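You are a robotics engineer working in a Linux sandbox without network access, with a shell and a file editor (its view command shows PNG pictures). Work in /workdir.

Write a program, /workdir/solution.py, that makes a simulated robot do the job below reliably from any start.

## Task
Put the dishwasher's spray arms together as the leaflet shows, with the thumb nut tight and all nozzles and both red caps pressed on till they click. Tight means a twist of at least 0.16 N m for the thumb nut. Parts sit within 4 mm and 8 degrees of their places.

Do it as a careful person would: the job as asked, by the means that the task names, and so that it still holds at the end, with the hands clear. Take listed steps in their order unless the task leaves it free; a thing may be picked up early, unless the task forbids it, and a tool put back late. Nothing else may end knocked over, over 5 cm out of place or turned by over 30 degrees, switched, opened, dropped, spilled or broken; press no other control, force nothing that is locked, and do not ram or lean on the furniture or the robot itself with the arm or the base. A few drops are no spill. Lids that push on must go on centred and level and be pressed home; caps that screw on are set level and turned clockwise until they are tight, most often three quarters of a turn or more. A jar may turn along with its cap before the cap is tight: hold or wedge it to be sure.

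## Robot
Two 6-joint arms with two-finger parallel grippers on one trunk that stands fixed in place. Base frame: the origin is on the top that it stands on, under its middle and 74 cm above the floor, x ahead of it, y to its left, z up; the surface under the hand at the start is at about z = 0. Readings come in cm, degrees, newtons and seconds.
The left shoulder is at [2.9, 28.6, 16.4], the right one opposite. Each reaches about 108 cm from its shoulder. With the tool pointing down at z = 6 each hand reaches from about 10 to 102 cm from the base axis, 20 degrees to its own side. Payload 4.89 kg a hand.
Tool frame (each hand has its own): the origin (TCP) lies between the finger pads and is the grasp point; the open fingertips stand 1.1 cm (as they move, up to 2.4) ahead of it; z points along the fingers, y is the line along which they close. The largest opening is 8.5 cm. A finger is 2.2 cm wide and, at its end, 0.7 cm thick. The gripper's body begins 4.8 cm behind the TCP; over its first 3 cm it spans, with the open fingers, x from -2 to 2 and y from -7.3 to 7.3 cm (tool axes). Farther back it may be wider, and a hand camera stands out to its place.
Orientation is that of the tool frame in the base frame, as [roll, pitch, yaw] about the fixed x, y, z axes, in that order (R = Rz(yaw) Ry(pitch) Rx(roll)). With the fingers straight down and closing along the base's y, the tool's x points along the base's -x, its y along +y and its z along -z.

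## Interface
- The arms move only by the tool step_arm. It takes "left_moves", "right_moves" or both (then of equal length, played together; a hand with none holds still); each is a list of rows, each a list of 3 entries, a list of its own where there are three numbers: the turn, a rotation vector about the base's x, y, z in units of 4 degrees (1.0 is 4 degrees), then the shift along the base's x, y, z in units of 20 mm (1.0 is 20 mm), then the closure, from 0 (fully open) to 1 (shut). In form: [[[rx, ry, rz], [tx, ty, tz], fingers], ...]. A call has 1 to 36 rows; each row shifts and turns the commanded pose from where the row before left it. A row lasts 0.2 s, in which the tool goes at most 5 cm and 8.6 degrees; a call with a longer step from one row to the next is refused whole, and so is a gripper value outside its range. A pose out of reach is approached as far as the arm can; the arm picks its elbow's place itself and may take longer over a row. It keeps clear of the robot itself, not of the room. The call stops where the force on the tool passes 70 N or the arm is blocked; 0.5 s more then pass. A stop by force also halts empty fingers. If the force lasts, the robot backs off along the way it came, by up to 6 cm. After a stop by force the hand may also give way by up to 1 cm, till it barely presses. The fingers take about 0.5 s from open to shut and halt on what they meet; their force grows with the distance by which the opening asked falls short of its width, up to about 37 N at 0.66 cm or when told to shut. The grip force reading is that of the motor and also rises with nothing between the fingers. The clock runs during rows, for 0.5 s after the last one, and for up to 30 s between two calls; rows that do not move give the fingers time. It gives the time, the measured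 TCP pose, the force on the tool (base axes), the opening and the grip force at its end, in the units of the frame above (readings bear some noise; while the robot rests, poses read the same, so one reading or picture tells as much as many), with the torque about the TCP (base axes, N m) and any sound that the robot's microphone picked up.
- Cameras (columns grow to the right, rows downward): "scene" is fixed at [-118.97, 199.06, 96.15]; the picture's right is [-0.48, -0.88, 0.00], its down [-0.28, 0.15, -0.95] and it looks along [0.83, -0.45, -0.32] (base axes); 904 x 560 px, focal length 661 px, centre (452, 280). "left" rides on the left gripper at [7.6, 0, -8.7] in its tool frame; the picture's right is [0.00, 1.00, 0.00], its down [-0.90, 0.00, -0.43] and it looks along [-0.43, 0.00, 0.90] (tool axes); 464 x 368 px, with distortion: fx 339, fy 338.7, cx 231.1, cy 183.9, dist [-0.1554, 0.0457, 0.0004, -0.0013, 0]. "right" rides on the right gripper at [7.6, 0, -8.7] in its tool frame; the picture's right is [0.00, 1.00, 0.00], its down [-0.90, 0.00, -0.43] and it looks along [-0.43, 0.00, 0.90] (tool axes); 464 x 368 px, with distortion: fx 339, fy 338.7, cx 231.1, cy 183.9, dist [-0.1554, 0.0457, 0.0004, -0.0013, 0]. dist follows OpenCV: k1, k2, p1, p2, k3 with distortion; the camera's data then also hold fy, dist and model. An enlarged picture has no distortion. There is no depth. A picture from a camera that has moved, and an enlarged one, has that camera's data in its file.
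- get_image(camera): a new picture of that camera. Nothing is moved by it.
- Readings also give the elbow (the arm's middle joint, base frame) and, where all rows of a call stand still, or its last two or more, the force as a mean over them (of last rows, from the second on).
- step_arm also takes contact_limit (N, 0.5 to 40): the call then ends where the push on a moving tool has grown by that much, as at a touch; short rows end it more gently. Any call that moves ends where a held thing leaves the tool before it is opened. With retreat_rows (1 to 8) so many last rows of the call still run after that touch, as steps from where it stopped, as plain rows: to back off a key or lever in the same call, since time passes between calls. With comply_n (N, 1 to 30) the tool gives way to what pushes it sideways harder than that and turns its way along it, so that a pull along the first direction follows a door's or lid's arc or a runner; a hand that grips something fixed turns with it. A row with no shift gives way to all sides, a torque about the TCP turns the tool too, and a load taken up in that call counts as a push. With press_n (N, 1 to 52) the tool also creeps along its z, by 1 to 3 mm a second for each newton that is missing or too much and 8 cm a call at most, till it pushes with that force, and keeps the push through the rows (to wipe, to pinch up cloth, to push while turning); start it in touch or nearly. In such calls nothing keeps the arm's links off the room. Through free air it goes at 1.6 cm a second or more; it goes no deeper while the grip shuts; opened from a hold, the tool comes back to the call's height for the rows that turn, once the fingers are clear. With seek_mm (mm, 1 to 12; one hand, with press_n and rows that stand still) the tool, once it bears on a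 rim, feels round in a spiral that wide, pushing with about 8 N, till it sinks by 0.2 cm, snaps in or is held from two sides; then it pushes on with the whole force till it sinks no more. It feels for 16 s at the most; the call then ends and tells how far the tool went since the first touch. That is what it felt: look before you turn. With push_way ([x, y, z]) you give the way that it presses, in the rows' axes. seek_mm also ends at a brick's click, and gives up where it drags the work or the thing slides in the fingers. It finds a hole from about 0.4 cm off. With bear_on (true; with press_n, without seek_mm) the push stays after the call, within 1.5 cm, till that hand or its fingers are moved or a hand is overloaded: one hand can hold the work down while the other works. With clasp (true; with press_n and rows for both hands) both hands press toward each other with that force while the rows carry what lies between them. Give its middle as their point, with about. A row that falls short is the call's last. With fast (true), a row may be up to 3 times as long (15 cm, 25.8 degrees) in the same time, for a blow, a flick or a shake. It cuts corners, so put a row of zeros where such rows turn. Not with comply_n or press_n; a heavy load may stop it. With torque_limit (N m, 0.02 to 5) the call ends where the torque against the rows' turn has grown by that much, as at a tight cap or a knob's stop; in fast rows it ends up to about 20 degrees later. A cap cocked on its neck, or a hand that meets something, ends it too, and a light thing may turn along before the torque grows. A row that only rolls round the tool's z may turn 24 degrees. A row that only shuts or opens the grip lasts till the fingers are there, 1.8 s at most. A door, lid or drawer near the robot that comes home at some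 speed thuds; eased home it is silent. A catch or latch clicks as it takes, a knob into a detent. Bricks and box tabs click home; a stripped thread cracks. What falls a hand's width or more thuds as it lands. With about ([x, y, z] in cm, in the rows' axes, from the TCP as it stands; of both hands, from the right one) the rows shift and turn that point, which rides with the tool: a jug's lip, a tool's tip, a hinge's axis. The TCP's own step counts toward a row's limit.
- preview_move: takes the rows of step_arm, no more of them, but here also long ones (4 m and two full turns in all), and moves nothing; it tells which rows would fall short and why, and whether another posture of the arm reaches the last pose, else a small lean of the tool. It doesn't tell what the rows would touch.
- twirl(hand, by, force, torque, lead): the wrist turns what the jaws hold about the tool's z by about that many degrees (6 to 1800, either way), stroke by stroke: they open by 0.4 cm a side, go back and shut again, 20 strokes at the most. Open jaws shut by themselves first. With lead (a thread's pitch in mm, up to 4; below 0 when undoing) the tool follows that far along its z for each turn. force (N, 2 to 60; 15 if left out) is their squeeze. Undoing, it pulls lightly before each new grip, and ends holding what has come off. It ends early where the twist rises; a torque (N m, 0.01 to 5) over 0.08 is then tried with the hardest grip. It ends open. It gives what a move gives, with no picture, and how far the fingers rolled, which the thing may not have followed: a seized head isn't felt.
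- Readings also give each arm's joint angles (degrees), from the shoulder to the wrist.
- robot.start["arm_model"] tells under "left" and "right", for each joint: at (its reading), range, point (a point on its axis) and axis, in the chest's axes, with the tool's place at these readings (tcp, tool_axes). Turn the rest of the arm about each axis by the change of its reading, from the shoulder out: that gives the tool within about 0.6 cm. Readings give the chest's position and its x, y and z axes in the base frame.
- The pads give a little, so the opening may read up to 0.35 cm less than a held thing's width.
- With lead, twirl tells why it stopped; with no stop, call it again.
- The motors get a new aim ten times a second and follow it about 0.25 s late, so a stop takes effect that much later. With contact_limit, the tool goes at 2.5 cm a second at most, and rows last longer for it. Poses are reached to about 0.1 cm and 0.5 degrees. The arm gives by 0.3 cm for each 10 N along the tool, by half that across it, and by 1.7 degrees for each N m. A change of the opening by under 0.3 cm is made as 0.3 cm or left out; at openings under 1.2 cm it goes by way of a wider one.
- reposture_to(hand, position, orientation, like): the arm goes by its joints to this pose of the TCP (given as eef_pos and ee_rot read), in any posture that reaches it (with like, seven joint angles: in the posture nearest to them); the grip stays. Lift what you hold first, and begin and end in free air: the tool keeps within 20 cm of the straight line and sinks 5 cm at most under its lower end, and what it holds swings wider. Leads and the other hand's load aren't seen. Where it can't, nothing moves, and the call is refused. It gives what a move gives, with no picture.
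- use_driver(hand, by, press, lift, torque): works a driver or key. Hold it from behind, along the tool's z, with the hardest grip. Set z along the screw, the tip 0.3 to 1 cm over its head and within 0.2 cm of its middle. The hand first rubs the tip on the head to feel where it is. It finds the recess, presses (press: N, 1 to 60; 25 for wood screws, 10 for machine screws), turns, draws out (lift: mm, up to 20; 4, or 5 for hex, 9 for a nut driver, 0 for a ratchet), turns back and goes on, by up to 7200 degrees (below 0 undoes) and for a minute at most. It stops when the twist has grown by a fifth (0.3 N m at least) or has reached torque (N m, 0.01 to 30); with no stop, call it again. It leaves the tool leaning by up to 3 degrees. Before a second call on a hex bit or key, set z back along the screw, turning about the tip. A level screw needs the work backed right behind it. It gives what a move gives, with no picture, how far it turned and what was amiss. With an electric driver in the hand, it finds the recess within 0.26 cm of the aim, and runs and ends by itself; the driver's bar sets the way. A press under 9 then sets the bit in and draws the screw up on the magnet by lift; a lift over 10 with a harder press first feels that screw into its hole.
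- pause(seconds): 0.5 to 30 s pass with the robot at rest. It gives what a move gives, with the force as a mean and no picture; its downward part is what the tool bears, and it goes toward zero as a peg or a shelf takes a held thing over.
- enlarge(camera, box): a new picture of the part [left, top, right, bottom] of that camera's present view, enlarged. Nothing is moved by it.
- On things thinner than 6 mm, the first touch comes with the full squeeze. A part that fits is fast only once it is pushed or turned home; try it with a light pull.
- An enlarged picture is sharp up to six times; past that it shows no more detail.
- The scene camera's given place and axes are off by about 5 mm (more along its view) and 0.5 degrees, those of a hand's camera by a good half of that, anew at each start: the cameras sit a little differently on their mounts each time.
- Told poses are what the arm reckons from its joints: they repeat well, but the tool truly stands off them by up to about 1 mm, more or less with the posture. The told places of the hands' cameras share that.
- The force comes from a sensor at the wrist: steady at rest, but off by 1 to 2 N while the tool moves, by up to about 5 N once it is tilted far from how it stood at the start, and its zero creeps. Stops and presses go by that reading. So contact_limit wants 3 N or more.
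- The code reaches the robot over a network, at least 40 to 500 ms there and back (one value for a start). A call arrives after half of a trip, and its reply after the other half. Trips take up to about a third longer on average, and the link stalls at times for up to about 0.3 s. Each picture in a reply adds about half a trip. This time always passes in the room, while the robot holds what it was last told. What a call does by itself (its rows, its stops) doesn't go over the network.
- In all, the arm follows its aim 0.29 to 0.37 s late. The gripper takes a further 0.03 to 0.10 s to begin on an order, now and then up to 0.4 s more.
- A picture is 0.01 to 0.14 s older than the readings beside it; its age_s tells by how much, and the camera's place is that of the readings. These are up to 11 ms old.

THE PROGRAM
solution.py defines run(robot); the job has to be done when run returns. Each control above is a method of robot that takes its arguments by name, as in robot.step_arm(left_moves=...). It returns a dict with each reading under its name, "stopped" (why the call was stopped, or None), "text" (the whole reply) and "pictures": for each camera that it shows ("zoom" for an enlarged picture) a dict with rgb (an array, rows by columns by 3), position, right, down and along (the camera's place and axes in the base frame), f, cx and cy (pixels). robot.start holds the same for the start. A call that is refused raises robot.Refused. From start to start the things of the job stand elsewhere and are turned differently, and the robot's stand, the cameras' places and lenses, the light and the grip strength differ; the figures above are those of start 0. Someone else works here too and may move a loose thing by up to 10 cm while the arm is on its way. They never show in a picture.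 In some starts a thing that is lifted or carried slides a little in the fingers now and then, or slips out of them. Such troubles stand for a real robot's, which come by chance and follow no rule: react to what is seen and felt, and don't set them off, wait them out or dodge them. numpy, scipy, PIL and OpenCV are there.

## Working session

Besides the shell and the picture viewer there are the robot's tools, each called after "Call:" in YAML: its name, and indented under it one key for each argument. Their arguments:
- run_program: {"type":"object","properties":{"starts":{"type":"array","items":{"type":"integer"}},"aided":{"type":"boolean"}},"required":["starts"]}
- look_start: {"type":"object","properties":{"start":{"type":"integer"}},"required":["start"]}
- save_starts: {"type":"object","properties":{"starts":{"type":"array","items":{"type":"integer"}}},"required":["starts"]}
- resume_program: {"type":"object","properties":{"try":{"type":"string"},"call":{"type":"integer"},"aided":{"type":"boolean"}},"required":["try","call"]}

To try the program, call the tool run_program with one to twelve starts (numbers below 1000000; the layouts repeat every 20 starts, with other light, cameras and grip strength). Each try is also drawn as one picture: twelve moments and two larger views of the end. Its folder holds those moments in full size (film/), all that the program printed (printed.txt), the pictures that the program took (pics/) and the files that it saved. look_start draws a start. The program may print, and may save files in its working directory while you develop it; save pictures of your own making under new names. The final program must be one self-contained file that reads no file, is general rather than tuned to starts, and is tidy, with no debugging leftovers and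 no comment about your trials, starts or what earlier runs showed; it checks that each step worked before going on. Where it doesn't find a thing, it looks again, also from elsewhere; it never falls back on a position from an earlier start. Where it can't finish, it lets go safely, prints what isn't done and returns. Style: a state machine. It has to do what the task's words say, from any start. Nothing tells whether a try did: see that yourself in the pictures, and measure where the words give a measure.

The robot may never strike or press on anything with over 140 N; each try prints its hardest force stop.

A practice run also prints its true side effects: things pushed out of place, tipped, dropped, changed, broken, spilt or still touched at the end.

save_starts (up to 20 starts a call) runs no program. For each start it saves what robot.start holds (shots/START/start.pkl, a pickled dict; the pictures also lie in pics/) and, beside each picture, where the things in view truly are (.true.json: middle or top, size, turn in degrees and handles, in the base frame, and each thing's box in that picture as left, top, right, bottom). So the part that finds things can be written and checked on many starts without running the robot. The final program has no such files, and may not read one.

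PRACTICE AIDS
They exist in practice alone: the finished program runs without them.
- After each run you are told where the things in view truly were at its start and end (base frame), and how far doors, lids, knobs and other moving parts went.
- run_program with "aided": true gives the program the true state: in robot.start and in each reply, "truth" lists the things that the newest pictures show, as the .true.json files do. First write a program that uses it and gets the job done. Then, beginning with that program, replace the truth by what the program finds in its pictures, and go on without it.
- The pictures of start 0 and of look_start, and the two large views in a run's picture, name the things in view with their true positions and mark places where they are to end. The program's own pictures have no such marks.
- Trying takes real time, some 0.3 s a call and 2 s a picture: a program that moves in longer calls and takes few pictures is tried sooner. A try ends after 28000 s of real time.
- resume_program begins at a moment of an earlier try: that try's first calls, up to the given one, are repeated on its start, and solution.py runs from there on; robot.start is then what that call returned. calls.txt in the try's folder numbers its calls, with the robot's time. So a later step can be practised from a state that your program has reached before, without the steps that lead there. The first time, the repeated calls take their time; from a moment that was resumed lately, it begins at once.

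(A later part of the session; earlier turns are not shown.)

```bash
cd /workdir; for s in 0 1 2 3 4 5 6 7; do echo == $s; python3 - <<EOF
import json
for c in ['scene','left','right']:
    d=json.load(open('shots/$s/pics/000_%s.true.json'%c))
    print(c)
    if isinstance(d,dict):
        for k,v in d.items():
            if isinstance(v,list):
                for x in v: print('  ',k,x)
            else: print('  ',k,v)
    else:
        for x in d: print('  ',x)
EOF
done; python3 -c "
import pickle
d=pickle.load(open('shots/0/start.pkl','rb'))
for k,v in d.items():
    if k!='pictures': print(k,v)
    else:
        for c,p in v.items(): print(c,{a:(b if a!='rgb' else b.shape) for a,b in p.items()})
"
```

```text
== 0
scene
   time_s 0.0
   things {'name': 'filter screen', 'centre': [44.1, 40.4, 1.1], 'size': [11.0, 11.0, 1.4], 'yaw': -89.0, 'tilt': 0, 'foot_top_z': [0.4, 1.8], 'box': [608, 326, 641, 343]}
   things {'name': 'bearing ring', 'centre': [33.1, 42.6, 0.9], 'size': [2.9, 2.9, 1.0], 'yaw': -89.0, 'tilt': 0, 'foot_top_z': [0.4, 1.4], 'box': [637, 344, 646, 351]}
   things {'name': 'wash arm', 'centre': [37.4, 28.2, 1.7], 'size': [28.0, 3.9, 2.6], 'yaw': 1.0, 'tilt': 0, 'foot_top_z': [0.4, 3.1], 'box': [634, 318, 690, 350]}
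   things {'name': 'rinse arm', 'centre': [37.5, -26.5, 1.7], 'size': [3.2, 28.2, 2.5], 'yaw': -90.0, 'tilt': 0, 'foot_top_z': [0.4, 2.9], 'box': [734, 294, 798, 322]}
   things {'name': 'thumb nut', 'centre': [47.5, -38.0, 1.2], 'size': [2.9, 2.9, 1.5], 'yaw': 0.0, 'tilt': 0, 'foot_top_z': [0.4, 1.9]}
   things {'name': 'flushing cap', 'centre': [26.1, 43.0, 1.1], 'size': [2.1, 2.1, 1.4], 'yaw': 1.0, 'tilt': 0, 'foot_top_z': [0.4, 1.9], 'box': [652, 352, 659, 358]}
   things {'name': 'flushing cap', 'centre': [26.2, 36.0, 1.1], 'size': [2.1, 2.1, 1.4], 'yaw': 1.0, 'tilt': 0, 'foot_top_z': [0.4, 1.9], 'box': [667, 347, 674, 354]}
   things {'name': 'wash arm leaflet', 'centre': [64.5, 0.0, 13.3], 'size': [42.0, 19.3, 26.5], 'yaw': -90.0, 'tilt': 0, 'foot_top_z': [0.0, 26.5], 'box': [610, 230, 719, 317]}
   things {'name': 'right wash arm tray', 'centre': [37.5, -34.5, 0.7], 'size': [26.5, 32.5, 1.4], 'yaw': -90.0, 'tilt': 0, 'foot_top_z': [0.0, 1.4], 'box': [724, 289, 835, 326]}
   things {'name': 'left wash arm tray', 'centre': [37.2, 35.7, 0.7], 'size': [26.5, 32.5, 1.4], 'yaw': -89.0, 'tilt': 0, 'foot_top_z': [0.0, 1.4], 'box': [591, 317, 691, 366]}
left
   time_s 0.0
   things {'name': 'filter screen', 'centre': [44.1, 40.4, 1.1], 'size': [11.0, 11.0, 1.4], 'yaw': -89.0, 'tilt': 0, 'foot_top_z': [0.4, 1.8], 'box': [371, -12, 471, 72]}
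   things {'name': 'bearing ring', 'centre': [33.1, 42.6, 0.9], 'size': [2.9, 2.9, 1.0], 'yaw': -89.0, 'tilt': 0, 'foot_top_z': [0.4, 1.4]}
   things {'name': 'wash arm', 'centre': [37.4, 28.2, 1.7], 'size': [28.0, 3.9, 2.6], 'yaw': 1.0, 'tilt': 0, 'foot_top_z': [0.4, 3.1], 'box': [308, -16, 344, 78]}
   things {'name': 'rinse arm', 'centre': [37.5, -26.5, 1.7], 'size': [3.2, 28.2, 2.5], 'yaw': -90.0, 'tilt': 0, 'foot_top_z': [0.4, 2.9]}
   things {'name': 'thumb nut', 'centre': [47.5, -38.0, 1.2], 'size': [2.9, 2.9, 1.5], 'yaw': 0.0, 'tilt': 0, 'foot_top_z': [0.4, 1.9]}
   things {'name': 'flushing cap', 'centre': [26.1, 43.0, 1.1], 'size': [2.1, 2.1, 1.4], 'yaw': 1.0, 'tilt': 0, 'foot_top_z': [0.4, 1.9]}
   things {'name': 'flushing cap', 'centre': [26.2, 36.0, 1.1], 'size': [2.1, 2.1, 1.4], 'yaw': 1.0, 'tilt': 0, 'foot_top_z': [0.4, 1.9]}
   things {'name': 'wash arm leaflet', 'centre': [64.5, 0.0, 13.3], 'size': [42.0, 19.3, 26.5], 'yaw': -90.0, 'tilt': 0, 'foot_top_z': [0.0, 26.5], 'box': [-12, 101, 275, 363]}
   things {'name': 'right wash arm tray', 'centre': [37.5, -34.5, 0.7], 'size': [26.5, 32.5, 1.4], 'yaw': -90.0, 'tilt': 0, 'foot_top_z': [0.0, 1.4]}
   things {'name': 'left wash arm tray', 'centre': [37.2, 35.7, 0.7], 'size': [26.5, 32.5, 1.4], 'yaw': -89.0, 'tilt': 0, 'foot_top_z': [0.0, 1.4], 'box': [272, -17, 472, 101]}
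right
   time_s 0.0
   things {'name': 'filter screen', 'centre': [44.1, 40.4, 1.1], 'size': [11.0, 11.0, 1.4], 'yaw': -89.0, 'tilt': 0, 'foot_top_z': [0.4, 1.8]}
   things {'name': 'bearing ring', 'centre': [33.1, 42.6, 0.9], 'size': [2.9, 2.9, 1.0], 'yaw': -89.0, 'tilt': 0, 'foot_top_z': [0.4, 1.4]}
   things {'name': 'wash arm', 'centre': [37.4, 28.2, 1.7], 'size': [28.0, 3.9, 2.6], 'yaw': 1.0, 'tilt': 0, 'foot_top_z': [0.4, 3.1]}
   things {'name': 'rinse arm', 'centre': [37.5, -26.5, 1.7], 'size': [3.2, 28.2, 2.5], 'yaw': -90.0, 'tilt': 0, 'foot_top_z': [0.4, 2.9], 'box': [195, -17, 213, 37]}
   things {'name': 'thumb nut', 'centre': [47.5, -38.0, 1.2], 'size': [2.9, 2.9, 1.5], 'yaw': 0.0, 'tilt': 0, 'foot_top_z': [0.4, 1.9], 'box': [72, -14, 107, 17]}
   things {'name': 'flushing cap', 'centre': [26.1, 43.0, 1.1], 'size': [2.1, 2.1, 1.4], 'yaw': 1.0, 'tilt': 0, 'foot_top_z': [0.4, 1.9]}
   things {'name': 'flushing cap', 'centre': [26.2, 36.0, 1.1], 'size': [2.1, 2.1, 1.4], 'yaw': 1.0, 'tilt': 0, 'foot_top_z': [0.4, 1.9]}
   things {'name': 'wash arm leaflet', 'centre': [64.5, 0.0, 13.3], 'size': [42.0, 19.3, 26.5], 'yaw': -90.0, 'tilt': 0, 'foot_top_z': [0.0, 26.5], 'box': [253, 67, 471, 385]}
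   things {'name': 'right wash arm tray', 'centre': [37.5, -34.5, 0.7], 'size': [26.5, 32.5, 1.4], 'yaw': -90.0, 'tilt': 0, 'foot_top_z': [0.0, 1.4], 'box': [-6, -17, 258, 68]}
   things {'name': 'left wash arm tray', 'centre': [37.2, 35.7, 0.7], 'size': [26.5, 32.5, 1.4], 'yaw': -89.0, 'tilt': 0, 'foot_top_z': [0.0, 1.4]}
== 1
scene
   time_s 0.0
   things {'name': 'spindle foot', 'centre': [35.6, -15.9, 4.6], 'size': [12.0, 12.0, 9.1], 'yaw': -175.0, 'tilt': 0, 'foot_top_z': [0.0, 9.1], 'box': [631, 292, 658, 315]}
   things {'name': 'filter screen', 'centre': [38.9, 30.8, 1.1], 'size': [11.0, 11.0, 1.4], 'yaw': -93.0, 'tilt': 0, 'foot_top_z': [0.4, 1.8], 'box': [567, 329, 593, 343]}
   things {'name': 'bearing ring', 'centre': [28.1, 33.8, 0.9], 'size': [2.9, 2.9, 1.0], 'yaw': -93.0, 'tilt': 0, 'foot_top_z': [0.4, 1.4], 'box': [593, 344, 601, 349]}
   things {'name': 'wash arm', 'centre': [31.4, 19.2, 1.7], 'size': [28.0, 3.9, 2.6], 'yaw': -3.0, 'tilt': 0, 'foot_top_z': [0.4, 3.1], 'box': [583, 320, 620, 340]}
   things {'name': 'rinse arm', 'centre': [32.5, -36.5, 1.7], 'size': [3.2, 28.2, 2.5], 'yaw': -90.0, 'tilt': 0, 'foot_top_z': [0.4, 2.9], 'box': [647, 287, 700, 307]}
   things {'name': 'wash arm leaflet', 'centre': [59.5, -10.0, 13.3], 'size': [42.0, 19.3, 26.5], 'yaw': -90.0, 'tilt': 0, 'foot_top_z': [0.0, 26.5], 'box': [552, 236, 635, 317]}
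   things {'name': 'red staff t-shirt', 'centre': [13.8, -73.7, 4.4], 'corners': [[20.9, -64.6, 0.3], [-1.0, -67.3, 0.7], [3.6, -82.1, 0.2], [21.3, -80.1, 6.1]], 'top_z': 14.4, 'own_corners': [[12.9, -64.3, 0.5], [15.7, -74.7, 0.2], [0.8, -65.6, 1.2], [19.7, -66.7, 0.1]], 'lies_open': 0.12, 'neck': [10.5, -84.8, 0.5], 'box': [738, 261, 771, 301]}
left
   time_s 0.0
   things {'name': 'spindle foot', 'centre': [35.6, -15.9, 4.6], 'size': [12.0, 12.0, 9.1], 'yaw': -175.0, 'tilt': 0, 'foot_top_z': [0.0, 9.1], 'box': [68, 15, 164, 113]}
   things {'name': 'filter screen', 'centre': [38.9, 30.8, 1.1], 'size': [11.0, 11.0, 1.4], 'yaw': -93.0, 'tilt': 0, 'foot_top_z': [0.4, 1.8], 'box': [417, 51, 474, 137]}
   things {'name': 'bearing ring', 'centre': [28.1, 33.8, 0.9], 'size': [2.9, 2.9, 1.0], 'yaw': -93.0, 'tilt': 0, 'foot_top_z': [0.4, 1.4]}
   things {'name': 'wash arm', 'centre': [31.4, 19.2, 1.7], 'size': [28.0, 3.9, 2.6], 'yaw': -3.0, 'tilt': 0, 'foot_top_z': [0.4, 3.1], 'box': [355, -13, 419, 141]}
   things {'name': 'rinse arm', 'centre': [32.5, -36.5, 1.7], 'size': [3.2, 28.2, 2.5], 'yaw': -90.0, 'tilt': 0, 'foot_top_z': [0.4, 2.9], 'box': [-13, 112, -2, 150]}
   things {'name': 'wash arm leaflet', 'centre': [59.5, -10.0, 13.3], 'size': [42.0, 19.3, 26.5], 'yaw': -90.0, 'tilt': 0, 'foot_top_z': [0.0, 26.5], 'box': [-14, 166, 353, 382]}
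   things {'name': 'red staff t-shirt', 'centre': [13.8, -73.7, 4.4], 'corners': [[20.9, -64.6, 0.3], [-1.0, -67.3, 0.7], [3.6, -82.1, 0.2], [21.3, -80.1, 6.1]], 'top_z': 14.4, 'own_corners': [[12.9, -64.3, 0.5], [15.7, -74.7, 0.2], [0.8, -65.6, 1.2], [19.7, -66.7, 0.1]], 'lies_open': 0.12, 'neck': [10.5, -84.8, 0.5]}
right
   time_s 0.0
   things {'name': 'spindle foot', 'centre': [35.6, -15.9, 4.6], 'size': [12.0, 12.0, 9.1], 'yaw': -175.0, 'tilt': 0, 'foot_top_z': [0.0, 9.1]}
   things {'name': 'filter screen', 'centre': [38.9, 30.8, 1.1], 'size': [11.0, 11.0, 1.4], 'yaw': -93.0, 'tilt': 0, 'foot_top_z': [0.4, 1.8]}
   things {'name': 'bearing ring', 'centre': [28.1, 33.8, 0.9], 'size': [2.9, 2.9, 1.0], 'yaw': -93.0, 'tilt': 0, 'foot_top_z': [0.4, 1.4]}
   things {'name': 'wash arm', 'centre': [31.4, 19.2, 1.7], 'size': [28.0, 3.9, 2.6], 'yaw': -3.0, 'tilt': 0, 'foot_top_z': [0.4, 3.1]}
   things {'name': 'rinse arm', 'centre': [32.5, -36.5, 1.7], 'size': [3.2, 28.2, 2.5], 'yaw': -90.0, 'tilt': 0, 'foot_top_z': [0.4, 2.9]}
   things {'name': 'wash arm leaflet', 'centre': [59.5, -10.0, 13.3], 'size': [42.0, 19.3, 26.5], 'yaw': -90.0, 'tilt': 0, 'foot_top_z': [0.0, 26.5]}
   things {'name': 'red staff t-shirt', 'centre': [13.8, -73.7, 4.4], 'corners': [[20.9, -64.6, 0.3], [-1.0, -67.3, 0.7], [3.6, -82.1, 0.2], [21.3, -80.1, 6.1]], 'top_z': 14.4, 'own_corners': [[12.9, -64.3, 0.5], [15.7, -74.7, 0.2], [0.8, -65.6, 1.2], [19.7, -66.7, 0.1]], 'lies_open': 0.12, 'neck': [10.5, -84.8, 0.5], 'box': [282, -16, 472, 87]}
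== 2
scene
   time_s 0.0
   things {'name': 'spindle foot', 'centre': [27.5, -15.4, 4.6], 'size': [12.0, 12.0, 9.1], 'yaw': 162.0, 'tilt': 0, 'foot_top_z': [0.0, 9.1], 'box': [145, 261, 168, 278]}
   things {'name': 'filter screen', 'centre': [44.3, 35.4, 1.1], 'size': [11.0, 11.0, 1.4], 'yaw': -91.0, 'tilt': 0, 'foot_top_z': [0.4, 1.8], 'box': [142, 255, 160, 260]}
   things {'name': 'wash arm', 'centre': [37.0, 23.5, 1.7], 'size': [28.0, 3.9, 2.6], 'yaw': -1.0, 'tilt': 0, 'foot_top_z': [0.4, 3.1], 'box': [143, 256, 169, 264]}
   things {'name': 'rinse arm', 'centre': [37.5, -31.5, 1.7], 'size': [3.2, 28.2, 2.5], 'yaw': -90.0, 'tilt': 0, 'foot_top_z': [0.4, 2.9], 'box': [161, 267, 211, 281]}
   things {'name': 'thumb nut', 'centre': [47.5, -43.0, 1.2], 'size': [2.9, 2.9, 1.5], 'yaw': 0.0, 'tilt': 0, 'foot_top_z': [0.4, 1.9]}
   things {'name': 'rinse nozzle', 'centre': [39.4, -39.0, 1.3], 'size': [1.5, 1.5, 1.7], 'yaw': 0.0, 'tilt': 0, 'foot_top_z': [0.4, 2.1]}
   things {'name': 'rinse nozzle', 'centre': [39.4, -46.5, 1.3], 'size': [1.5, 1.5, 1.7], 'yaw': 0.0, 'tilt': 0, 'foot_top_z': [0.4, 2.1]}
   things {'name': 'wash arm leaflet', 'centre': [64.5, -5.0, 13.3], 'size': [42.0, 19.3, 26.5], 'yaw': -90.0, 'tilt': 0, 'foot_top_z': [0.0, 26.5], 'box': [180, 219, 239, 269]}
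   things {'name': 'right wash arm tray', 'centre': [37.5, -39.5, 0.7], 'size': [26.5, 32.5, 1.4], 'yaw': -90.0, 'tilt': 0, 'foot_top_z': [0.0, 1.4], 'box': [154, 268, 231, 284]}
   things {'name': 'left wash arm tray', 'centre': [37.2, 31.0, 0.7], 'size': [26.5, 32.5, 1.4], 'yaw': -91.0, 'tilt': 0, 'foot_top_z': [0.0, 1.4], 'box': [106, 253, 175, 267]}
left
   time_s 0.0
   things {'name': 'spindle foot', 'centre': [27.5, -15.4, 4.6], 'size': [12.0, 12.0, 9.1], 'yaw': 162.0, 'tilt': 0, 'foot_top_z': [0.0, 9.1]}
   things {'name': 'filter screen', 'centre': [44.3, 35.4, 1.1], 'size': [11.0, 11.0, 1.4], 'yaw': -91.0, 'tilt': 0, 'foot_top_z': [0.4, 1.8], 'box': [465, 7, 468, 28]}
   things {'name': 'wash arm', 'centre': [37.0, 23.5, 1.7], 'size': [28.0, 3.9, 2.6], 'yaw': -1.0, 'tilt': 0, 'foot_top_z': [0.4, 3.1], 'box': [386, -11, 435, 64]}
   things {'name': 'rinse arm', 'centre': [37.5, -31.5, 1.7], 'size': [3.2, 28.2, 2.5], 'yaw': -90.0, 'tilt': 0, 'foot_top_z': [0.4, 2.9]}
   things {'name': 'thumb nut', 'centre': [47.5, -43.0, 1.2], 'size': [2.9, 2.9, 1.5], 'yaw': 0.0, 'tilt': 0, 'foot_top_z': [0.4, 1.9]}
   things {'name': 'rinse nozzle', 'centre': [39.4, -39.0, 1.3], 'size': [1.5, 1.5, 1.7], 'yaw': 0.0, 'tilt': 0, 'foot_top_z': [0.4, 2.1]}
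   things {'name': 'rinse nozzle', 'centre': [39.4, -46.5, 1.3], 'size': [1.5, 1.5, 1.7], 'yaw': 0.0, 'tilt': 0, 'foot_top_z': [0.4, 2.1]}
   things {'name': 'wash arm leaflet', 'centre': [64.5, -5.0, 13.3], 'size': [42.0, 19.3, 26.5], 'yaw': -90.0, 'tilt': 0, 'foot_top_z': [0.0, 26.5], 'box': [-12, 96, 392, 379]}
   things {'name': 'right wash arm tray', 'centre': [37.5, -39.5, 0.7], 'size': [26.5, 32.5, 1.4], 'yaw': -90.0, 'tilt': 0, 'foot_top_z': [0.0, 1.4]}
   things {'name': 'left wash arm tray', 'centre': [37.2, 31.0, 0.7], 'size': [26.5, 32.5, 1.4], 'yaw': -91.0, 'tilt': 0, 'foot_top_z': [0.0, 1.4], 'box': [343, -14, 472, 90]}
right
   time_s 0.0
   things {'name': 'spindle foot', 'centre': [27.5, -15.4, 4.6], 'size': [12.0, 12.0, 9.1], 'yaw': 162.0, 'tilt': 0, 'foot_top_z': [0.0, 9.1]}
   things {'name': 'filter screen', 'centre': [44.3, 35.4, 1.1], 'size': [11.0, 11.0, 1.4], 'yaw': -91.0, 'tilt': 0, 'foot_top_z': [0.4, 1.8]}
   things {'name': 'wash arm', 'centre': [37.0, 23.5, 1.7], 'size': [28.0, 3.9, 2.6], 'yaw': -1.0, 'tilt': 0, 'foot_top_z': [0.4, 3.1]}
   things {'name': 'rinse arm', 'centre': [37.5, -31.5, 1.7], 'size': [3.2, 28.2, 2.5], 'yaw': -90.0, 'tilt': 0, 'foot_top_z': [0.4, 2.9], 'box': [310, -16, 354, 129]}
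   things {'name': 'thumb nut', 'centre': [47.5, -43.0, 1.2], 'size': [2.9, 2.9, 1.5], 'yaw': 0.0, 'tilt': 0, 'foot_top_z': [0.4, 1.9], 'box': [215, 80, 241, 107]}
   things {'name': 'rinse nozzle', 'centre': [39.4, -39.0, 1.3], 'size': [1.5, 1.5, 1.7], 'yaw': 0.0, 'tilt': 0, 'foot_top_z': [0.4, 2.1], 'box': [257, 14, 271, 28]}
   things {'name': 'rinse nozzle', 'centre': [39.4, -46.5, 1.3], 'size': [1.5, 1.5, 1.7], 'yaw': 0.0, 'tilt': 0, 'foot_top_z': [0.4, 2.1], 'box': [188, 14, 204, 28]}
   things {'name': 'wash arm leaflet', 'centre': [64.5, -5.0, 13.3], 'size': [42.0, 19.3, 26.5], 'yaw': -90.0, 'tilt': 0, 'foot_top_z': [0.0, 26.5], 'box': [333, 150, 474, 349]}
   things {'name': 'right wash arm tray', 'centre': [37.5, -39.5, 0.7], 'size': [26.5, 32.5, 1.4], 'yaw': -90.0, 'tilt': 0, 'foot_top_z': [0.0, 1.4], 'box': [132, -15, 387, 145]}
   things {'name': 'left wash arm tray', 'centre': [37.2, 31.0, 0.7], 'size': [26.5, 32.5, 1.4], 'yaw': -91.0, 'tilt': 0, 'foot_top_z': [0.0, 1.4]}
== 3
scene
   time_s 0.0
   things {'name': 'spindle foot', 'centre': [21.5, -3.4, 4.6], 'size': [12.0, 12.0, 9.1], 'yaw': -20.0, 'tilt': 0, 'foot_top_z': [0.0, 9.1], 'box': [428, 284, 482, 336]}
   things {'name': 'filter screen', 'centre': [40.7, 32.4, 1.1], 'size': [11.0, 11.0, 1.4], 'yaw': -92.0, 'tilt': 0, 'foot_top_z': [0.4, 1.8], 'box': [275, 223, 325, 267]}
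   things {'name': 'bearing ring', 'centre': [29.8, 35.3, 0.9], 'size': [2.9, 2.9, 1.0], 'yaw': -92.0, 'tilt': 0, 'foot_top_z': [0.4, 1.4], 'box': [276, 280, 291, 294]}
   things {'name': 'wash arm', 'centre': [33.3, 20.7, 1.7], 'size': [28.0, 3.9, 2.6], 'yaw': -2.0, 'tilt': 0, 'foot_top_z': [0.4, 3.1], 'box': [337, 217, 358, 327]}
   things {'name': 'rinse arm', 'centre': [32.5, -36.5, 1.7], 'size': [3.2, 28.2, 2.5], 'yaw': -90.0, 'tilt': 0, 'foot_top_z': [0.4, 2.9], 'box': [575, 205, 608, 311]}
   things {'name': 'thumb nut', 'centre': [42.5, -48.0, 1.2], 'size': [2.9, 2.9, 1.5], 'yaw': 0.0, 'tilt': 0, 'foot_top_z': [0.4, 1.9], 'box': [620, 210, 634, 223]}
   things {'name': 'flushing cap', 'centre': [22.9, 36.1, 1.1], 'size': [2.1, 2.1, 1.4], 'yaw': -2.0, 'tilt': 0, 'foot_top_z': [0.4, 1.9], 'box': [271, 310, 283, 321]}
   things {'name': 'flushing cap', 'centre': [22.6, 29.1, 1.1], 'size': [2.1, 2.1, 1.4], 'yaw': -2.0, 'tilt': 0, 'foot_top_z': [0.4, 1.9], 'box': [303, 309, 314, 320]}
   things {'name': 'wash arm leaflet', 'centre': [57.9, -8.6, 13.3], 'size': [42.0, 19.3, 26.5], 'yaw': -92.0, 'tilt': 0, 'foot_top_z': [0.0, 26.5], 'box': [368, 74, 564, 213]}
< truncated lines 115-197 >
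...[0.4, 1.4]}
   things {'name': 'wash arm', 'centre': [43.5, 26.0, 1.7], 'size': [28.0, 3.9, 2.6], 'yaw': 12.0, 'tilt': 0, 'foot_top_z': [0.4, 3.1]}
   things {'name': 'rinse arm', 'centre': [37.5, -31.5, 1.7], 'size': [3.2, 28.2, 2.5], 'yaw': -90.0, 'tilt': 0, 'foot_top_z': [0.4, 2.9], 'box': [265, -17, 281, 15]}
   things {'name': 'thumb nut', 'centre': [47.5, -43.0, 1.2], 'size': [2.9, 2.9, 1.5], 'yaw': 0.0, 'tilt': 0, 'foot_top_z': [0.4, 1.9], 'box': [153, -17, 179, -7]}
   things {'name': 'flushing cap', 'centre': [31.1, 31.6, 1.1], 'size': [2.1, 2.1, 1.4], 'yaw': 12.0, 'tilt': 0, 'foot_top_z': [0.4, 1.9]}
   things {'name': 'wash arm leaflet', 'centre': [64.5, -5.0, 13.3], 'size': [42.0, 19.3, 26.5], 'yaw': -90.0, 'tilt': 0, 'foot_top_z': [0.0, 26.5], 'box': [302, 45, 470, 321]}
   things {'name': 'right wash arm tray', 'centre': [37.5, -39.5, 0.7], 'size': [26.5, 32.5, 1.4], 'yaw': -90.0, 'tilt': 0, 'foot_top_z': [0.0, 1.4], 'box': [75, -15, 323, 41]}
   things {'name': 'left wash arm tray', 'centre': [42.0, 33.3, 0.7], 'size': [26.5, 32.5, 1.4], 'yaw': -78.0, 'tilt': 0, 'foot_top_z': [0.0, 1.4]}
== 6
scene
   time_s 0.0
   things {'name': 'spindle foot', 'centre': [29.9, 0.7, 4.6], 'size': [12.0, 12.0, 9.1], 'yaw': 5.0, 'tilt': 0, 'foot_top_z': [0.0, 9.1], 'box': [145, 284, 160, 302]}
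   things {'name': 'filter screen', 'centre': [46.4, 40.4, 1.1], 'size': [11.0, 11.0, 1.4], 'yaw': -93.0, 'tilt': 0, 'foot_top_z': [0.4, 1.8], 'box': [130, 271, 150, 279]}
   things {'name': 'wash arm', 'centre': [38.7, 28.8, 1.7], 'size': [28.0, 3.9, 2.6], 'yaw': -3.0, 'tilt': 0, 'foot_top_z': [0.4, 3.1], 'box': [130, 274, 161, 286]}
   things {'name': 'rinse arm', 'centre': [37.5, -26.5, 1.7], 'size': [3.2, 28.2, 2.5], 'yaw': -90.0, 'tilt': 0, 'foot_top_z': [0.4, 2.9], 'box': [163, 294, 211, 314]}
   things {'name': 'thumb nut', 'centre': [47.5, -38.0, 1.2], 'size': [2.9, 2.9, 1.5], 'yaw': 0.0, 'tilt': 0, 'foot_top_z': [0.4, 1.9]}
   things {'name': 'rinse nozzle', 'centre': [39.4, -34.0, 1.3], 'size': [1.5, 1.5, 1.7], 'yaw': 0.0, 'tilt': 0, 'foot_top_z': [0.4, 2.1]}
   things {'name': 'rinse nozzle', 'centre': [39.4, -41.5, 1.3], 'size': [1.5, 1.5, 1.7], 'yaw': 0.0, 'tilt': 0, 'foot_top_z': [0.4, 2.1]}
   things {'name': 'wash arm leaflet', 'centre': [64.5, 0.0, 13.3], 'size': [42.0, 19.3, 26.5], 'yaw': -90.0, 'tilt': 0, 'foot_top_z': [0.0, 26.5], 'box': [171, 233, 239, 293]}
   things {'name': 'left wash arm tray', 'centre': [39.1, 36.2, 0.7], 'size': [26.5, 32.5, 1.4], 'yaw': -93.0, 'tilt': 0, 'foot_top_z': [0.0, 1.4], 'box': [95, 268, 168, 288]}
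   things {'name': 'right wash arm tray', 'centre': [37.5, -34.5, 0.7], 'size': [26.5, 32.5, 1.4], 'yaw': -90.0, 'tilt': 0, 'foot_top_z': [0.0, 1.4], 'box': [156, 293, 235, 325]}
left
   time_s 0.0
   things {'name': 'spindle foot', 'centre': [29.9, 0.7, 4.6], 'size': [12.0, 12.0, 9.1], 'yaw': 5.0, 'tilt': 0, 'foot_top_z': [0.0, 9.1]}
   things {'name': 'filter screen', 'centre': [46.4, 40.4, 1.1], 'size': [11.0, 11.0, 1.4], 'yaw': -93.0, 'tilt': 0, 'foot_top_z': [0.4, 1.8], 'box': [309, -16, 416, 53]}
   things {'name': 'wash arm', 'centre': [38.7, 28.8, 1.7], 'size': [28.0, 3.9, 2.6], 'yaw': -3.0, 'tilt': 0, 'foot_top_z': [0.4, 3.1], 'box': [239, -17, 268, 53]}
   things {'name': 'rinse arm', 'centre': [37.5, -26.5, 1.7], 'size': [3.2, 28.2, 2.5], 'yaw': -90.0, 'tilt': 0, 'foot_top_z': [0.4, 2.9]}
   things {'name': 'thumb nut', 'centre': [47.5, -38.0, 1.2], 'size': [2.9, 2.9, 1.5], 'yaw': 0.0, 'tilt': 0, 'foot_top_z': [0.4, 1.9]}
   things {'name': 'rinse nozzle', 'centre': [39.4, -34.0, 1.3], 'size': [1.5, 1.5, 1.7], 'yaw': 0.0, 'tilt': 0, 'foot_top_z': [0.4, 2.1]}
   things {'name': 'rinse nozzle', 'centre': [39.4, -41.5, 1.3], 'size': [1.5, 1.5, 1.7], 'yaw': 0.0, 'tilt': 0, 'foot_top_z': [0.4, 2.1]}
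   things {'name': 'wash arm leaflet', 'centre': [64.5, 0.0, 13.3], 'size': [42.0, 19.3, 26.5], 'yaw': -90.0, 'tilt': 0, 'foot_top_z': [0.0, 26.5], 'box': [-11, 69, 197, 348]}
   things {'name': 'left wash arm tray', 'centre': [39.1, 36.2, 0.7], 'size': [26.5, 32.5, 1.4], 'yaw': -93.0, 'tilt': 0, 'foot_top_z': [0.0, 1.4], 'box': [199, -17, 443, 87]}
   things {'name': 'right wash arm tray', 'centre': [37.5, -34.5, 0.7], 'size': [26.5, 32.5, 1.4], 'yaw': -90.0, 'tilt': 0, 'foot_top_z': [0.0, 1.4]}
right
   time_s 0.0
   things {'name': 'spindle foot', 'centre': [29.9, 0.7, 4.6], 'size': [12.0, 12.0, 9.1], 'yaw': 5.0, 'tilt': 0, 'foot_top_z': [0.0, 9.1]}
   things {'name': 'filter screen', 'centre': [46.4, 40.4, 1.1], 'size': [11.0, 11.0, 1.4], 'yaw': -93.0, 'tilt': 0, 'foot_top_z': [0.4, 1.8]}
   things {'name': 'wash arm', 'centre': [38.7, 28.8, 1.7], 'size': [28.0, 3.9, 2.6], 'yaw': -3.0, 'tilt': 0, 'foot_top_z': [0.4, 3.1]}
   things {'name': 'rinse arm', 'centre': [37.5, -26.5, 1.7], 'size': [3.2, 28.2, 2.5], 'yaw': -90.0, 'tilt': 0, 'foot_top_z': [0.4, 2.9], 'box': [155, -17, 179, 88]}
   things {'name': 'thumb nut', 'centre': [47.5, -38.0, 1.2], 'size': [2.9, 2.9, 1.5], 'yaw': 0.0, 'tilt': 0, 'foot_top_z': [0.4, 1.9], 'box': [60, 41, 89, 70]}
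   things {'name': 'rinse nozzle', 'centre': [39.4, -34.0, 1.3], 'size': [1.5, 1.5, 1.7], 'yaw': 0.0, 'tilt': 0, 'foot_top_z': [0.4, 2.1], 'box': [96, -14, 107, -11]}
   things {'name': 'rinse nozzle', 'centre': [39.4, -41.5, 1.3], 'size': [1.5, 1.5, 1.7], 'yaw': 0.0, 'tilt': 0, 'foot_top_z': [0.4, 2.1], 'box': [33, -10, 45, -6]}
   things {'name': 'wash arm leaflet', 'centre': [64.5, 0.0, 13.3], 'size': [42.0, 19.3, 26.5], 'yaw': -90.0, 'tilt': 0, 'foot_top_z': [0.0, 26.5], 'box': [206, 111, 473, 377]}
   things {'name': 'left wash arm tray', 'centre': [39.1, 36.2, 0.7], 'size': [26.5, 32.5, 1.4], 'yaw': -93.0, 'tilt': 0, 'foot_top_z': [0.0, 1.4]}
   things {'name': 'right wash arm tray', 'centre': [37.5, -34.5, 0.7], 'size': [26.5, 32.5, 1.4], 'yaw': -90.0, 'tilt': 0, 'foot_top_z': [0.0, 1.4], 'box': [-12, -17, 214, 110]}
== 7
scene
   time_s 0.0
   things {'name': 'spindle foot', 'centre': [36.7, 2.0, 4.6], 'size': [12.0, 12.0, 9.1], 'yaw': 40.0, 'tilt': 0, 'foot_top_z': [0.0, 9.1], 'box': [642, 309, 671, 333]}
   things {'name': 'filter screen', 'centre': [47.1, 36.4, 1.1], 'size': [11.0, 11.0, 1.4], 'yaw': -92.0, 'tilt': 0, 'foot_top_z': [0.4, 1.8], 'box': [571, 326, 598, 343]}
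   things {'name': 'bearing ring', 'centre': [36.2, 39.3, 0.9], 'size': [2.9, 2.9, 1.0], 'yaw': -92.0, 'tilt': 0, 'foot_top_z': [0.4, 1.4], 'box': [595, 346, 602, 352]}
   things {'name': 'wash arm', 'centre': [39.6, 24.7, 1.7], 'size': [28.0, 3.9, 2.6], 'yaw': -2.0, 'tilt': 0, 'foot_top_z': [0.4, 3.1], 'box': [592, 318, 644, 353]}
   things {'name': 'rinse arm', 'centre': [37.5, -31.5, 1.7], 'size': [3.2, 28.2, 2.5], 'yaw': -90.0, 'tilt': 0, 'foot_top_z': [0.4, 2.9], 'box': [674, 291, 729, 319]}
   things {'name': 'thumb nut', 'centre': [47.5, -43.0, 1.2], 'size': [2.9, 2.9, 1.5], 'yaw': 0.0, 'tilt': 0, 'foot_top_z': [0.4, 1.9]}
   things {'name': 'rinse nozzle', 'centre': [39.4, -39.0, 1.3], 'size': [1.5, 1.5, 1.7], 'yaw': 0.0, 'tilt': 0, 'foot_top_z': [0.4, 2.1]}
   things {'name': 'rinse nozzle', 'centre': [39.4, -46.5, 1.3], 'size': [1.5, 1.5, 1.7], 'yaw': 0.0, 'tilt': 0, 'foot_top_z': [0.4, 2.1]}
   things {'name': 'wash arm leaflet', 'centre': [64.5, -5.0, 13.3], 'size': [42.0, 19.3, 26.5], 'yaw': -90.0, 'tilt': 0, 'foot_top_z': [0.0, 26.5], 'box': [575, 239, 662, 316]}
   things {'name': 'left wash arm tray', 'centre': [39.9, 32.2, 0.7], 'size': [26.5, 32.5, 1.4], 'yaw': -92.0, 'tilt': 0, 'foot_top_z': [0.0, 1.4], 'box': [557, 315, 648, 369]}
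   things {'name': 'right wash arm tray', 'centre': [37.5, -39.5, 0.7], 'size': [26.5, 32.5, 1.4], 'yaw': -90.0, 'tilt': 0, 'foot_top_z': [0.0, 1.4], 'box': [666, 287, 756, 324]}
left
   time_s 0.0
   things {'name': 'spindle foot', 'centre': [36.7, 2.0, 4.6], 'size': [12.0, 12.0, 9.1], 'yaw': 40.0, 'tilt': 0, 'foot_top_z': [0.0, 9.1]}
   things {'name': 'filter screen', 'centre': [47.1, 36.4, 1.1], 'size': [11.0, 11.0, 1.4], 'yaw': -92.0, 'tilt': 0, 'foot_top_z': [0.4, 1.8], 'box': [292, -16, 388, 17]}
   things {'name': 'bearing ring', 'centre': [36.2, 39.3, 0.9], 'size': [2.9, 2.9, 1.0], 'yaw': -92.0, 'tilt': 0, 'foot_top_z': [0.4, 1.4]}
   things {'name': 'wash arm', 'centre': [39.6, 24.7, 1.7], 'size': [28.0, 3.9, 2.6], 'yaw': -2.0, 'tilt': 0, 'foot_top_z': [0.4, 3.1], 'box': [211, -17, 235, 20]}
   things {'name': 'rinse arm', 'centre': [37.5, -31.5, 1.7], 'size': [3.2, 28.2, 2.5], 'yaw': -90.0, 'tilt': 0, 'foot_top_z': [0.4, 2.9]}
   things {'name': 'thumb nut', 'centre': [47.5, -43.0, 1.2], 'size': [2.9, 2.9, 1.5], 'yaw': 0.0, 'tilt': 0, 'foot_top_z': [0.4, 1.9]}
   things {'name': 'rinse nozzle', 'centre': [39.4, -39.0, 1.3], 'size': [1.5, 1.5, 1.7], 'yaw': 0.0, 'tilt': 0, 'foot_top_z': [0.4, 2.1]}
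   things {'name': 'rinse nozzle', 'centre': [39.4, -46.5, 1.3], 'size': [1.5, 1.5, 1.7], 'yaw': 0.0, 'tilt': 0, 'foot_top_z': [0.4, 2.1]}
   things {'name': 'wash arm leaflet', 'centre': [64.5, -5.0, 13.3], 'size': [42.0, 19.3, 26.5], 'yaw': -90.0, 'tilt': 0, 'foot_top_z': [0.0, 26.5], 'box': [-9, 31, 164, 324]}
   things {'name': 'left wash arm tray', 'centre': [39.9, 32.2, 0.7], 'size': [26.5, 32.5, 1.4], 'yaw': -92.0, 'tilt': 0, 'foot_top_z': [0.0, 1.4], 'box': [166, -16, 422, 55]}
   things {'name': 'right wash arm tray', 'centre': [37.5, -39.5, 0.7], 'size': [26.5, 32.5, 1.4], 'yaw': -90.0, 'tilt': 0, 'foot_top_z': [0.0, 1.4]}
right
   time_s 0.0
   things {'name': 'spindle foot', 'centre': [36.7, 2.0, 4.6], 'size': [12.0, 12.0, 9.1], 'yaw': 40.0, 'tilt': 0, 'foot_top_z': [0.0, 9.1], 'box': [402, -10, 468, 34]}
   things {'name': 'filter screen', 'centre': [47.1, 36.4, 1.1], 'size': [11.0, 11.0, 1.4], 'yaw': -92.0, 'tilt': 0, 'foot_top_z': [0.4, 1.8]}
   things {'name': 'bearing ring', 'centre': [36.2, 39.3, 0.9], 'size': [2.9, 2.9, 1.0], 'yaw': -92.0, 'tilt': 0, 'foot_top_z': [0.4, 1.4]}
   things {'name': 'wash arm', 'centre': [39.6, 24.7, 1.7], 'size': [28.0, 3.9, 2.6], 'yaw': -2.0, 'tilt': 0, 'foot_top_z': [0.4, 3.1]}
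   things {'name': 'rinse arm', 'centre': [37.5, -31.5, 1.7], 'size': [3.2, 28.2, 2.5], 'yaw': -90.0, 'tilt': 0, 'foot_top_z': [0.4, 2.9], 'box': [137, -17, 174, 103]}
   things {'name': 'thumb nut', 'centre': [47.5, -43.0, 1.2], 'size': [2.9, 2.9, 1.5], 'yaw': 0.0, 'tilt': 0, 'foot_top_z': [0.4, 1.9], 'box': [54, 57, 83, 85]}
   things {'name': 'rinse nozzle', 'centre': [39.4, -39.0, 1.3], 'size': [1.5, 1.5, 1.7], 'yaw': 0.0, 'tilt': 0, 'foot_top_z': [0.4, 2.1], 'box': [83, -11, 101, 5]}
   things {'name': 'rinse nozzle', 'centre': [39.4, -46.5, 1.3], 'size': [1.5, 1.5, 1.7], 'yaw': 0.0, 'tilt': 0, 'foot_top_z': [0.4, 2.1], 'box': [20, -7, 40, 9]}
   things {'name': 'wash arm leaflet', 'centre': [64.5, -5.0, 13.3], 'size': [42.0, 19.3, 26.5], 'yaw': -90.0, 'tilt': 0, 'foot_top_z': [0.0, 26.5], 'box': [202, 125, 473, 385]}
   things {'name': 'left wash arm tray', 'centre': [39.9, 32.2, 0.7], 'size': [26.5, 32.5, 1.4], 'yaw': -92.0, 'tilt': 0, 'foot_top_z': [0.0, 1.4]}
   things {'name': 'right wash arm tray', 'centre': [37.5, -39.5, 0.7], 'size': [26.5, 32.5, 1.4], 'yaw': -90.0, 'tilt': 0, 'foot_top_z': [0.0, 1.4], 'box': [-13, -17, 210, 125]}
stopped None
text time_s: 0.0
left_eef_pos: [53.38, 17.24, 35.38]
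left_ee_rot: [180.0, 0.0, -180.0]
left_wrist_force: [0.0, 0.0, 0.0]
left_wrist_torque: [0.0, 0.0, 0.0]
left_finger_gap: 8.51
left_grasp_force: 0.0
left_joint angles: [13.1, 3.5, 0.0, 85.4, 88.9, 90.0, 13.1]
left_elbow: [8.3, 40.72, 58.81]
right_eef_pos: [58.52, -23.65, 29.33]
right_ee_rot: [180.0, 0.0, 180.0]
right_wrist_force: [0.0, 0.0, 0.0]
right_wrist_torque: [0.0, 0.0, 0.0]
right_finger_gap: 8.51
right_grasp_force: 0.0
right_joint angles: [5.3, 6.9, 0.0, 90.5, 97.4, 90.0, 5.3]
right_elbow: [10.98, -40.8, 58.6]
chest position: [-0.01, 0.0, 16.4]
chest axes: [[1.0, 0.0, 0.0], [0.0, 1.0, 0.0], [0.0, 0.0, 1.0]]
time_s 0.0
left_eef_pos [53.38, 17.24, 35.38]
left_ee_rot [180.0, 0.0, -180.0]
left_wrist_force [0.0, 0.0, 0.0]
left_wrist_torque [0.0, 0.0, 0.0]
left_finger_gap 8.51
left_grasp_force 0.0
left_joint angles [13.1, 3.5, 0.0, 85.4, 88.9, 90.0, 13.1]
left_elbow [8.3, 40.72, 58.81]
right_eef_pos [58.52, -23.65, 29.33]
right_ee_rot [180.0, 0.0, 180.0]
right_wrist_force [0.0, 0.0, 0.0]
right_wrist_torque [0.0, 0.0, 0.0]
right_finger_gap 8.51
right_grasp_force 0.0
right_joint angles [5.3, 6.9, 0.0, 90.5, 97.4, 90.0, 5.3]
right_elbow [10.98, -40.8, 58.6]
chest position [-0.01, 0.0, 16.4]
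chest axes [[1.0, 0.0, 0.0], [0.0, 1.0, 0.0], [0.0, 0.0, 1.0]]
scene {'position': array([-118.97,  199.06,   96.15]), 'right': array([-0.4782, -0.8783,  0.    ]), 'down': array([-0.2829,  0.154 , -0.9467]), 'along': array([ 0.8315, -0.4527, -0.3222]), 'f': 661.4, 'cx': 452.0, 'cy': 280.0, 'age_s': 0.023, 'rgb': (560, 904, 3)}
right {'position': array([ 50.9 , -23.53,  38.06]), 'right': array([ 0.001 ,  1.    , -0.0014]), 'down': array([ 9.026e-01, -3.000e-04,  4.304e-01]), 'along': array([ 0.4304, -0.0017, -0.9026]), 'f': 339.0, 'cx': 231.1, 'cy': 183.9, 'fy': 338.7, 'dist': array([-0.1554,  0.0457,  0.0004, -0.0013,  0.    ]), 'model': 'radial', 'age_s': 0.049, 'rgb': (368, 464, 3)}
left {'position': array([45.72, 17.34, 43.94]), 'right': array([ 0.0016,  1.    , -0.0011]), 'down': array([ 0.903 , -0.001 ,  0.4296]), 'along': array([ 0.4296, -0.0017, -0.903 ]), 'f': 339.0, 'cx': 231.1, 'cy': 183.9, 'fy': 338.7, 'dist': array([-0.1554,  0.0457,  0.0004, -0.0013,  0.    ]), 'model': 'radial', 'age_s': 0.027, 'rgb': (368, 464, 3)}
arm_model {'left': {'at': [13.07, 3.47, 0.0, 85.42, 88.87, 90.0, 13.06], 'range': [[-170.0, 170.0], [-95.0, 112.0], [0.0, 0.0], [2.0, 164.0], [-66.0, 273.0], [-170.0, 170.0], [-175.0, 175.0]], 'point': [[6.0, 42.0, 0.0], [2.88, 28.56, 0.0], [2.88, 28.56, 0.0], [8.35, 40.74, 42.43], [46.52, 31.88, 43.19], [43.65, 19.51, 43.19], [53.39, 17.24, 33.18]], 'axis': [[0.0, 0.0, -1.0], [0.2261, 0.9741, 0.0], [0.0, 0.0, 0.0], [0.2261, 0.9741, 0.0], [-0.2261, -0.9741, 0.0], [0.9741, -0.2261, -0.0003], [0.0003, 0.0, 1.0]], 'slides': [False, False, False, False, False, False, False], 'tcp': [53.39, 17.24, 18.98], 'tool_axes': [[-1.0, 0.0002, 0.0003], [0.0002, 1.0, 0.0], [-0.0003, 0.0, -1.0]]}, 'right': {'at': [5.34, 6.94, 0.0, 90.47, 97.4, 90.03, 5.31], 'range':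 [[-170.0, 170.0], [-95.0, 112.0], [0.0, 0.0], [2.0, 164.0], [-66.0, 273.0], [-170.0, 170.0], [-175.0, 175.0]], 'point': [[6.0, -42.0, 0.0], [4.72, -28.26, 0.0], [4.72, -28.26, 0.0], [11.04, -40.83, 42.19], [49.75, -37.21, 37.14], [48.57, -24.56, 37.14], [58.53, -23.64, 27.14]], 'axis': [[0.0, 0.0, 1.0], [-0.093, 0.9957, 0.0], [0.0, 0.0, 0.0], [-0.093, 0.9957, 0.0], [0.093, -0.9957, 0.0], [-0.9957, -0.093, -0.0001], [0.0001, -0.0005, -1.0]], 'slides': [False, False, False, False, False, False, False], 'tcp': [58.53, -23.65, 12.94], 'tool_axes': [[-1.0, -0.0005, -0.0001], [-0.0005, 1.0, -0.0005], [0.0001, -0.0005, -1.0]]}}
```

View /workdir/runs/002_start1/pics/000_scene.png

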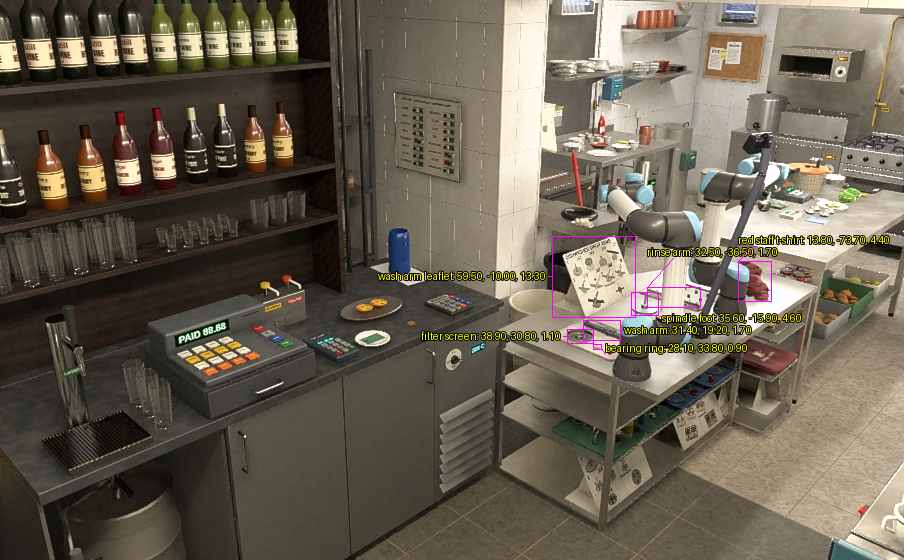

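View /workdir/runs/002_start1/pics/000_left.png

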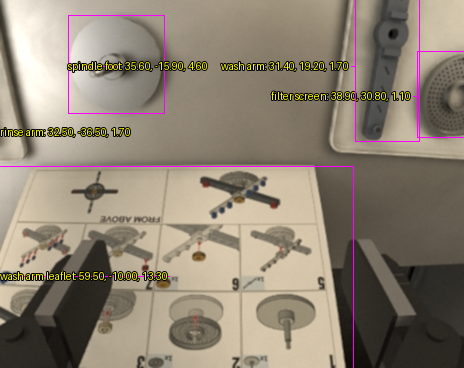

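```bash
mkdir -p /workdir/dev; cd /workdir; cat > dev/lib0.py <<'EOF'
import numpy as np, json, pickle
from scipy.spatial.transform import Rotation as Rot
from PIL import Image
DOWN = np.diag([-1.0, 1.0, -1.0])
def Rz(a): return Rot.from_euler('z', a, degrees=True).as_matrix()
def Ry(a): return Rot.from_euler('y', a, degrees=True).as_matrix()
def Rx(a): return Rot.from_euler('x', a, degrees=True).as_matrix()
class B:
    def __init__(s, robot):
        s.r = robot; s.last = robot.start; s.n = 0
        s.grip = {h: 0.0 for h in ('left', 'right')}
    def pose(s, h):
        return np.array(s.last[h + '_eef_pos'], float), Rot.from_euler('xyz', s.last[h + '_ee_rot'], degrees=True).as_matrix()
    def rows(s, h, p, R, g=None, step=4.0, n=None):
        p0, R0 = s.pose(h)
        if g is not None: s.grip[h] = g
        d = np.array(p, float) - p0
        rv = np.zeros(3) if R is None else np.degrees(Rot.from_matrix(R @ R0.T).as_rotvec())
        if n is None: n = max(1, int(np.ceil(max(np.linalg.norm(d) / step, np.linalg.norm(rv) / 8))))
        return [[list(map(float, rv / n / 4)), list(map(float, d / n / 2)), float(s.grip[h])]] * n
    def go(s, h, p, R=None, g=None, step=4.0, n=None, **kw):
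        rows = s.rows(h, p, R, g, step, n)
        s.last = s.r.step_arm(**{h + '_moves': rows}, **kw)
        s.rep(h)
        return s.last
    def rep(s, h, tag=''):
        l = s.last
        print(tag, h, 't', l['time_s'], l[h + '_eef_pos'], l[h + '_ee_rot'], 'F', l[h + '_wrist_force'], 'T', l[h + '_wrist_torque'], 'gap', l[h + '_finger_gap'], l[h + '_grasp_force'], 'stop', l['stopped'], [x for x in l['text'].split('\n') if 'ound' in x])
    def save(s, name, pic):
        Image.fromarray(pic['rgb']).save(name + '.png')
        pickle.dump(pic, open(name + '.pkl', 'wb'))
    def shot(s, h, name):
        o = s.r.get_image(camera=h); s.save(name, o['pictures'][h]); return o
    def zoom(s, h, box, name):
        o = s.r.enlarge(camera=h, box=box); s.save(name, o['pictures']['zoom']); return o
EOF
cp dev/lib0.py solution.py; cat >> solution.py <<'EOF'
def run(robot):
    b = B(robot)
    o = b.go('right', [40, -35, 30], DOWN)
    print(o.keys(), o['pictures'].keys()); print(o['text'])
    b.go('left', [38, 0, 32], DOWN)
    b.go('left', [42, 0, 22], Ry(-35) @ DOWN)
    b.shot('left', 'leaf')
    b.go('left', [36, 0, 24], Ry(-42) @ DOWN)
    b.shot('left', 'leaf2')
    o = b.zoom('left', [60, 20, 400, 290], 'leafz')
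    print(o['text'], {k: v for k, v in o['pictures']['zoom'].items() if k != 'rgb'}, o['pictures']['zoom']['rgb'].shape)
    for i, (x, y) in enumerate([(80, 40), (220, 40), (80, 150), (220, 150)]):
        b.zoom('left', [x, y, x + 170, y + 135], 'leafz%d' % i)
    b.go('left', [37, 35, 28], Ry(25) @ DOWN)
    o = b.shot('left', 'ltray')
    b.go('right', [37, -35, 28], Ry(25) @ DOWN)
    o2 = b.shot('right', 'rtray')
    b.go('right', [33, 0, 28], Ry(25) @ DOWN)
    o3 = b.shot('right', 'mid')
    for t in o['truth']['things'] if isinstance(o['truth'], dict) else o['truth']: print(t)
    for t in o2['truth']['things'] if isinstance(o2['truth'], dict) else o2['truth']: print(t)
EOF
```

```text
(no output)
```

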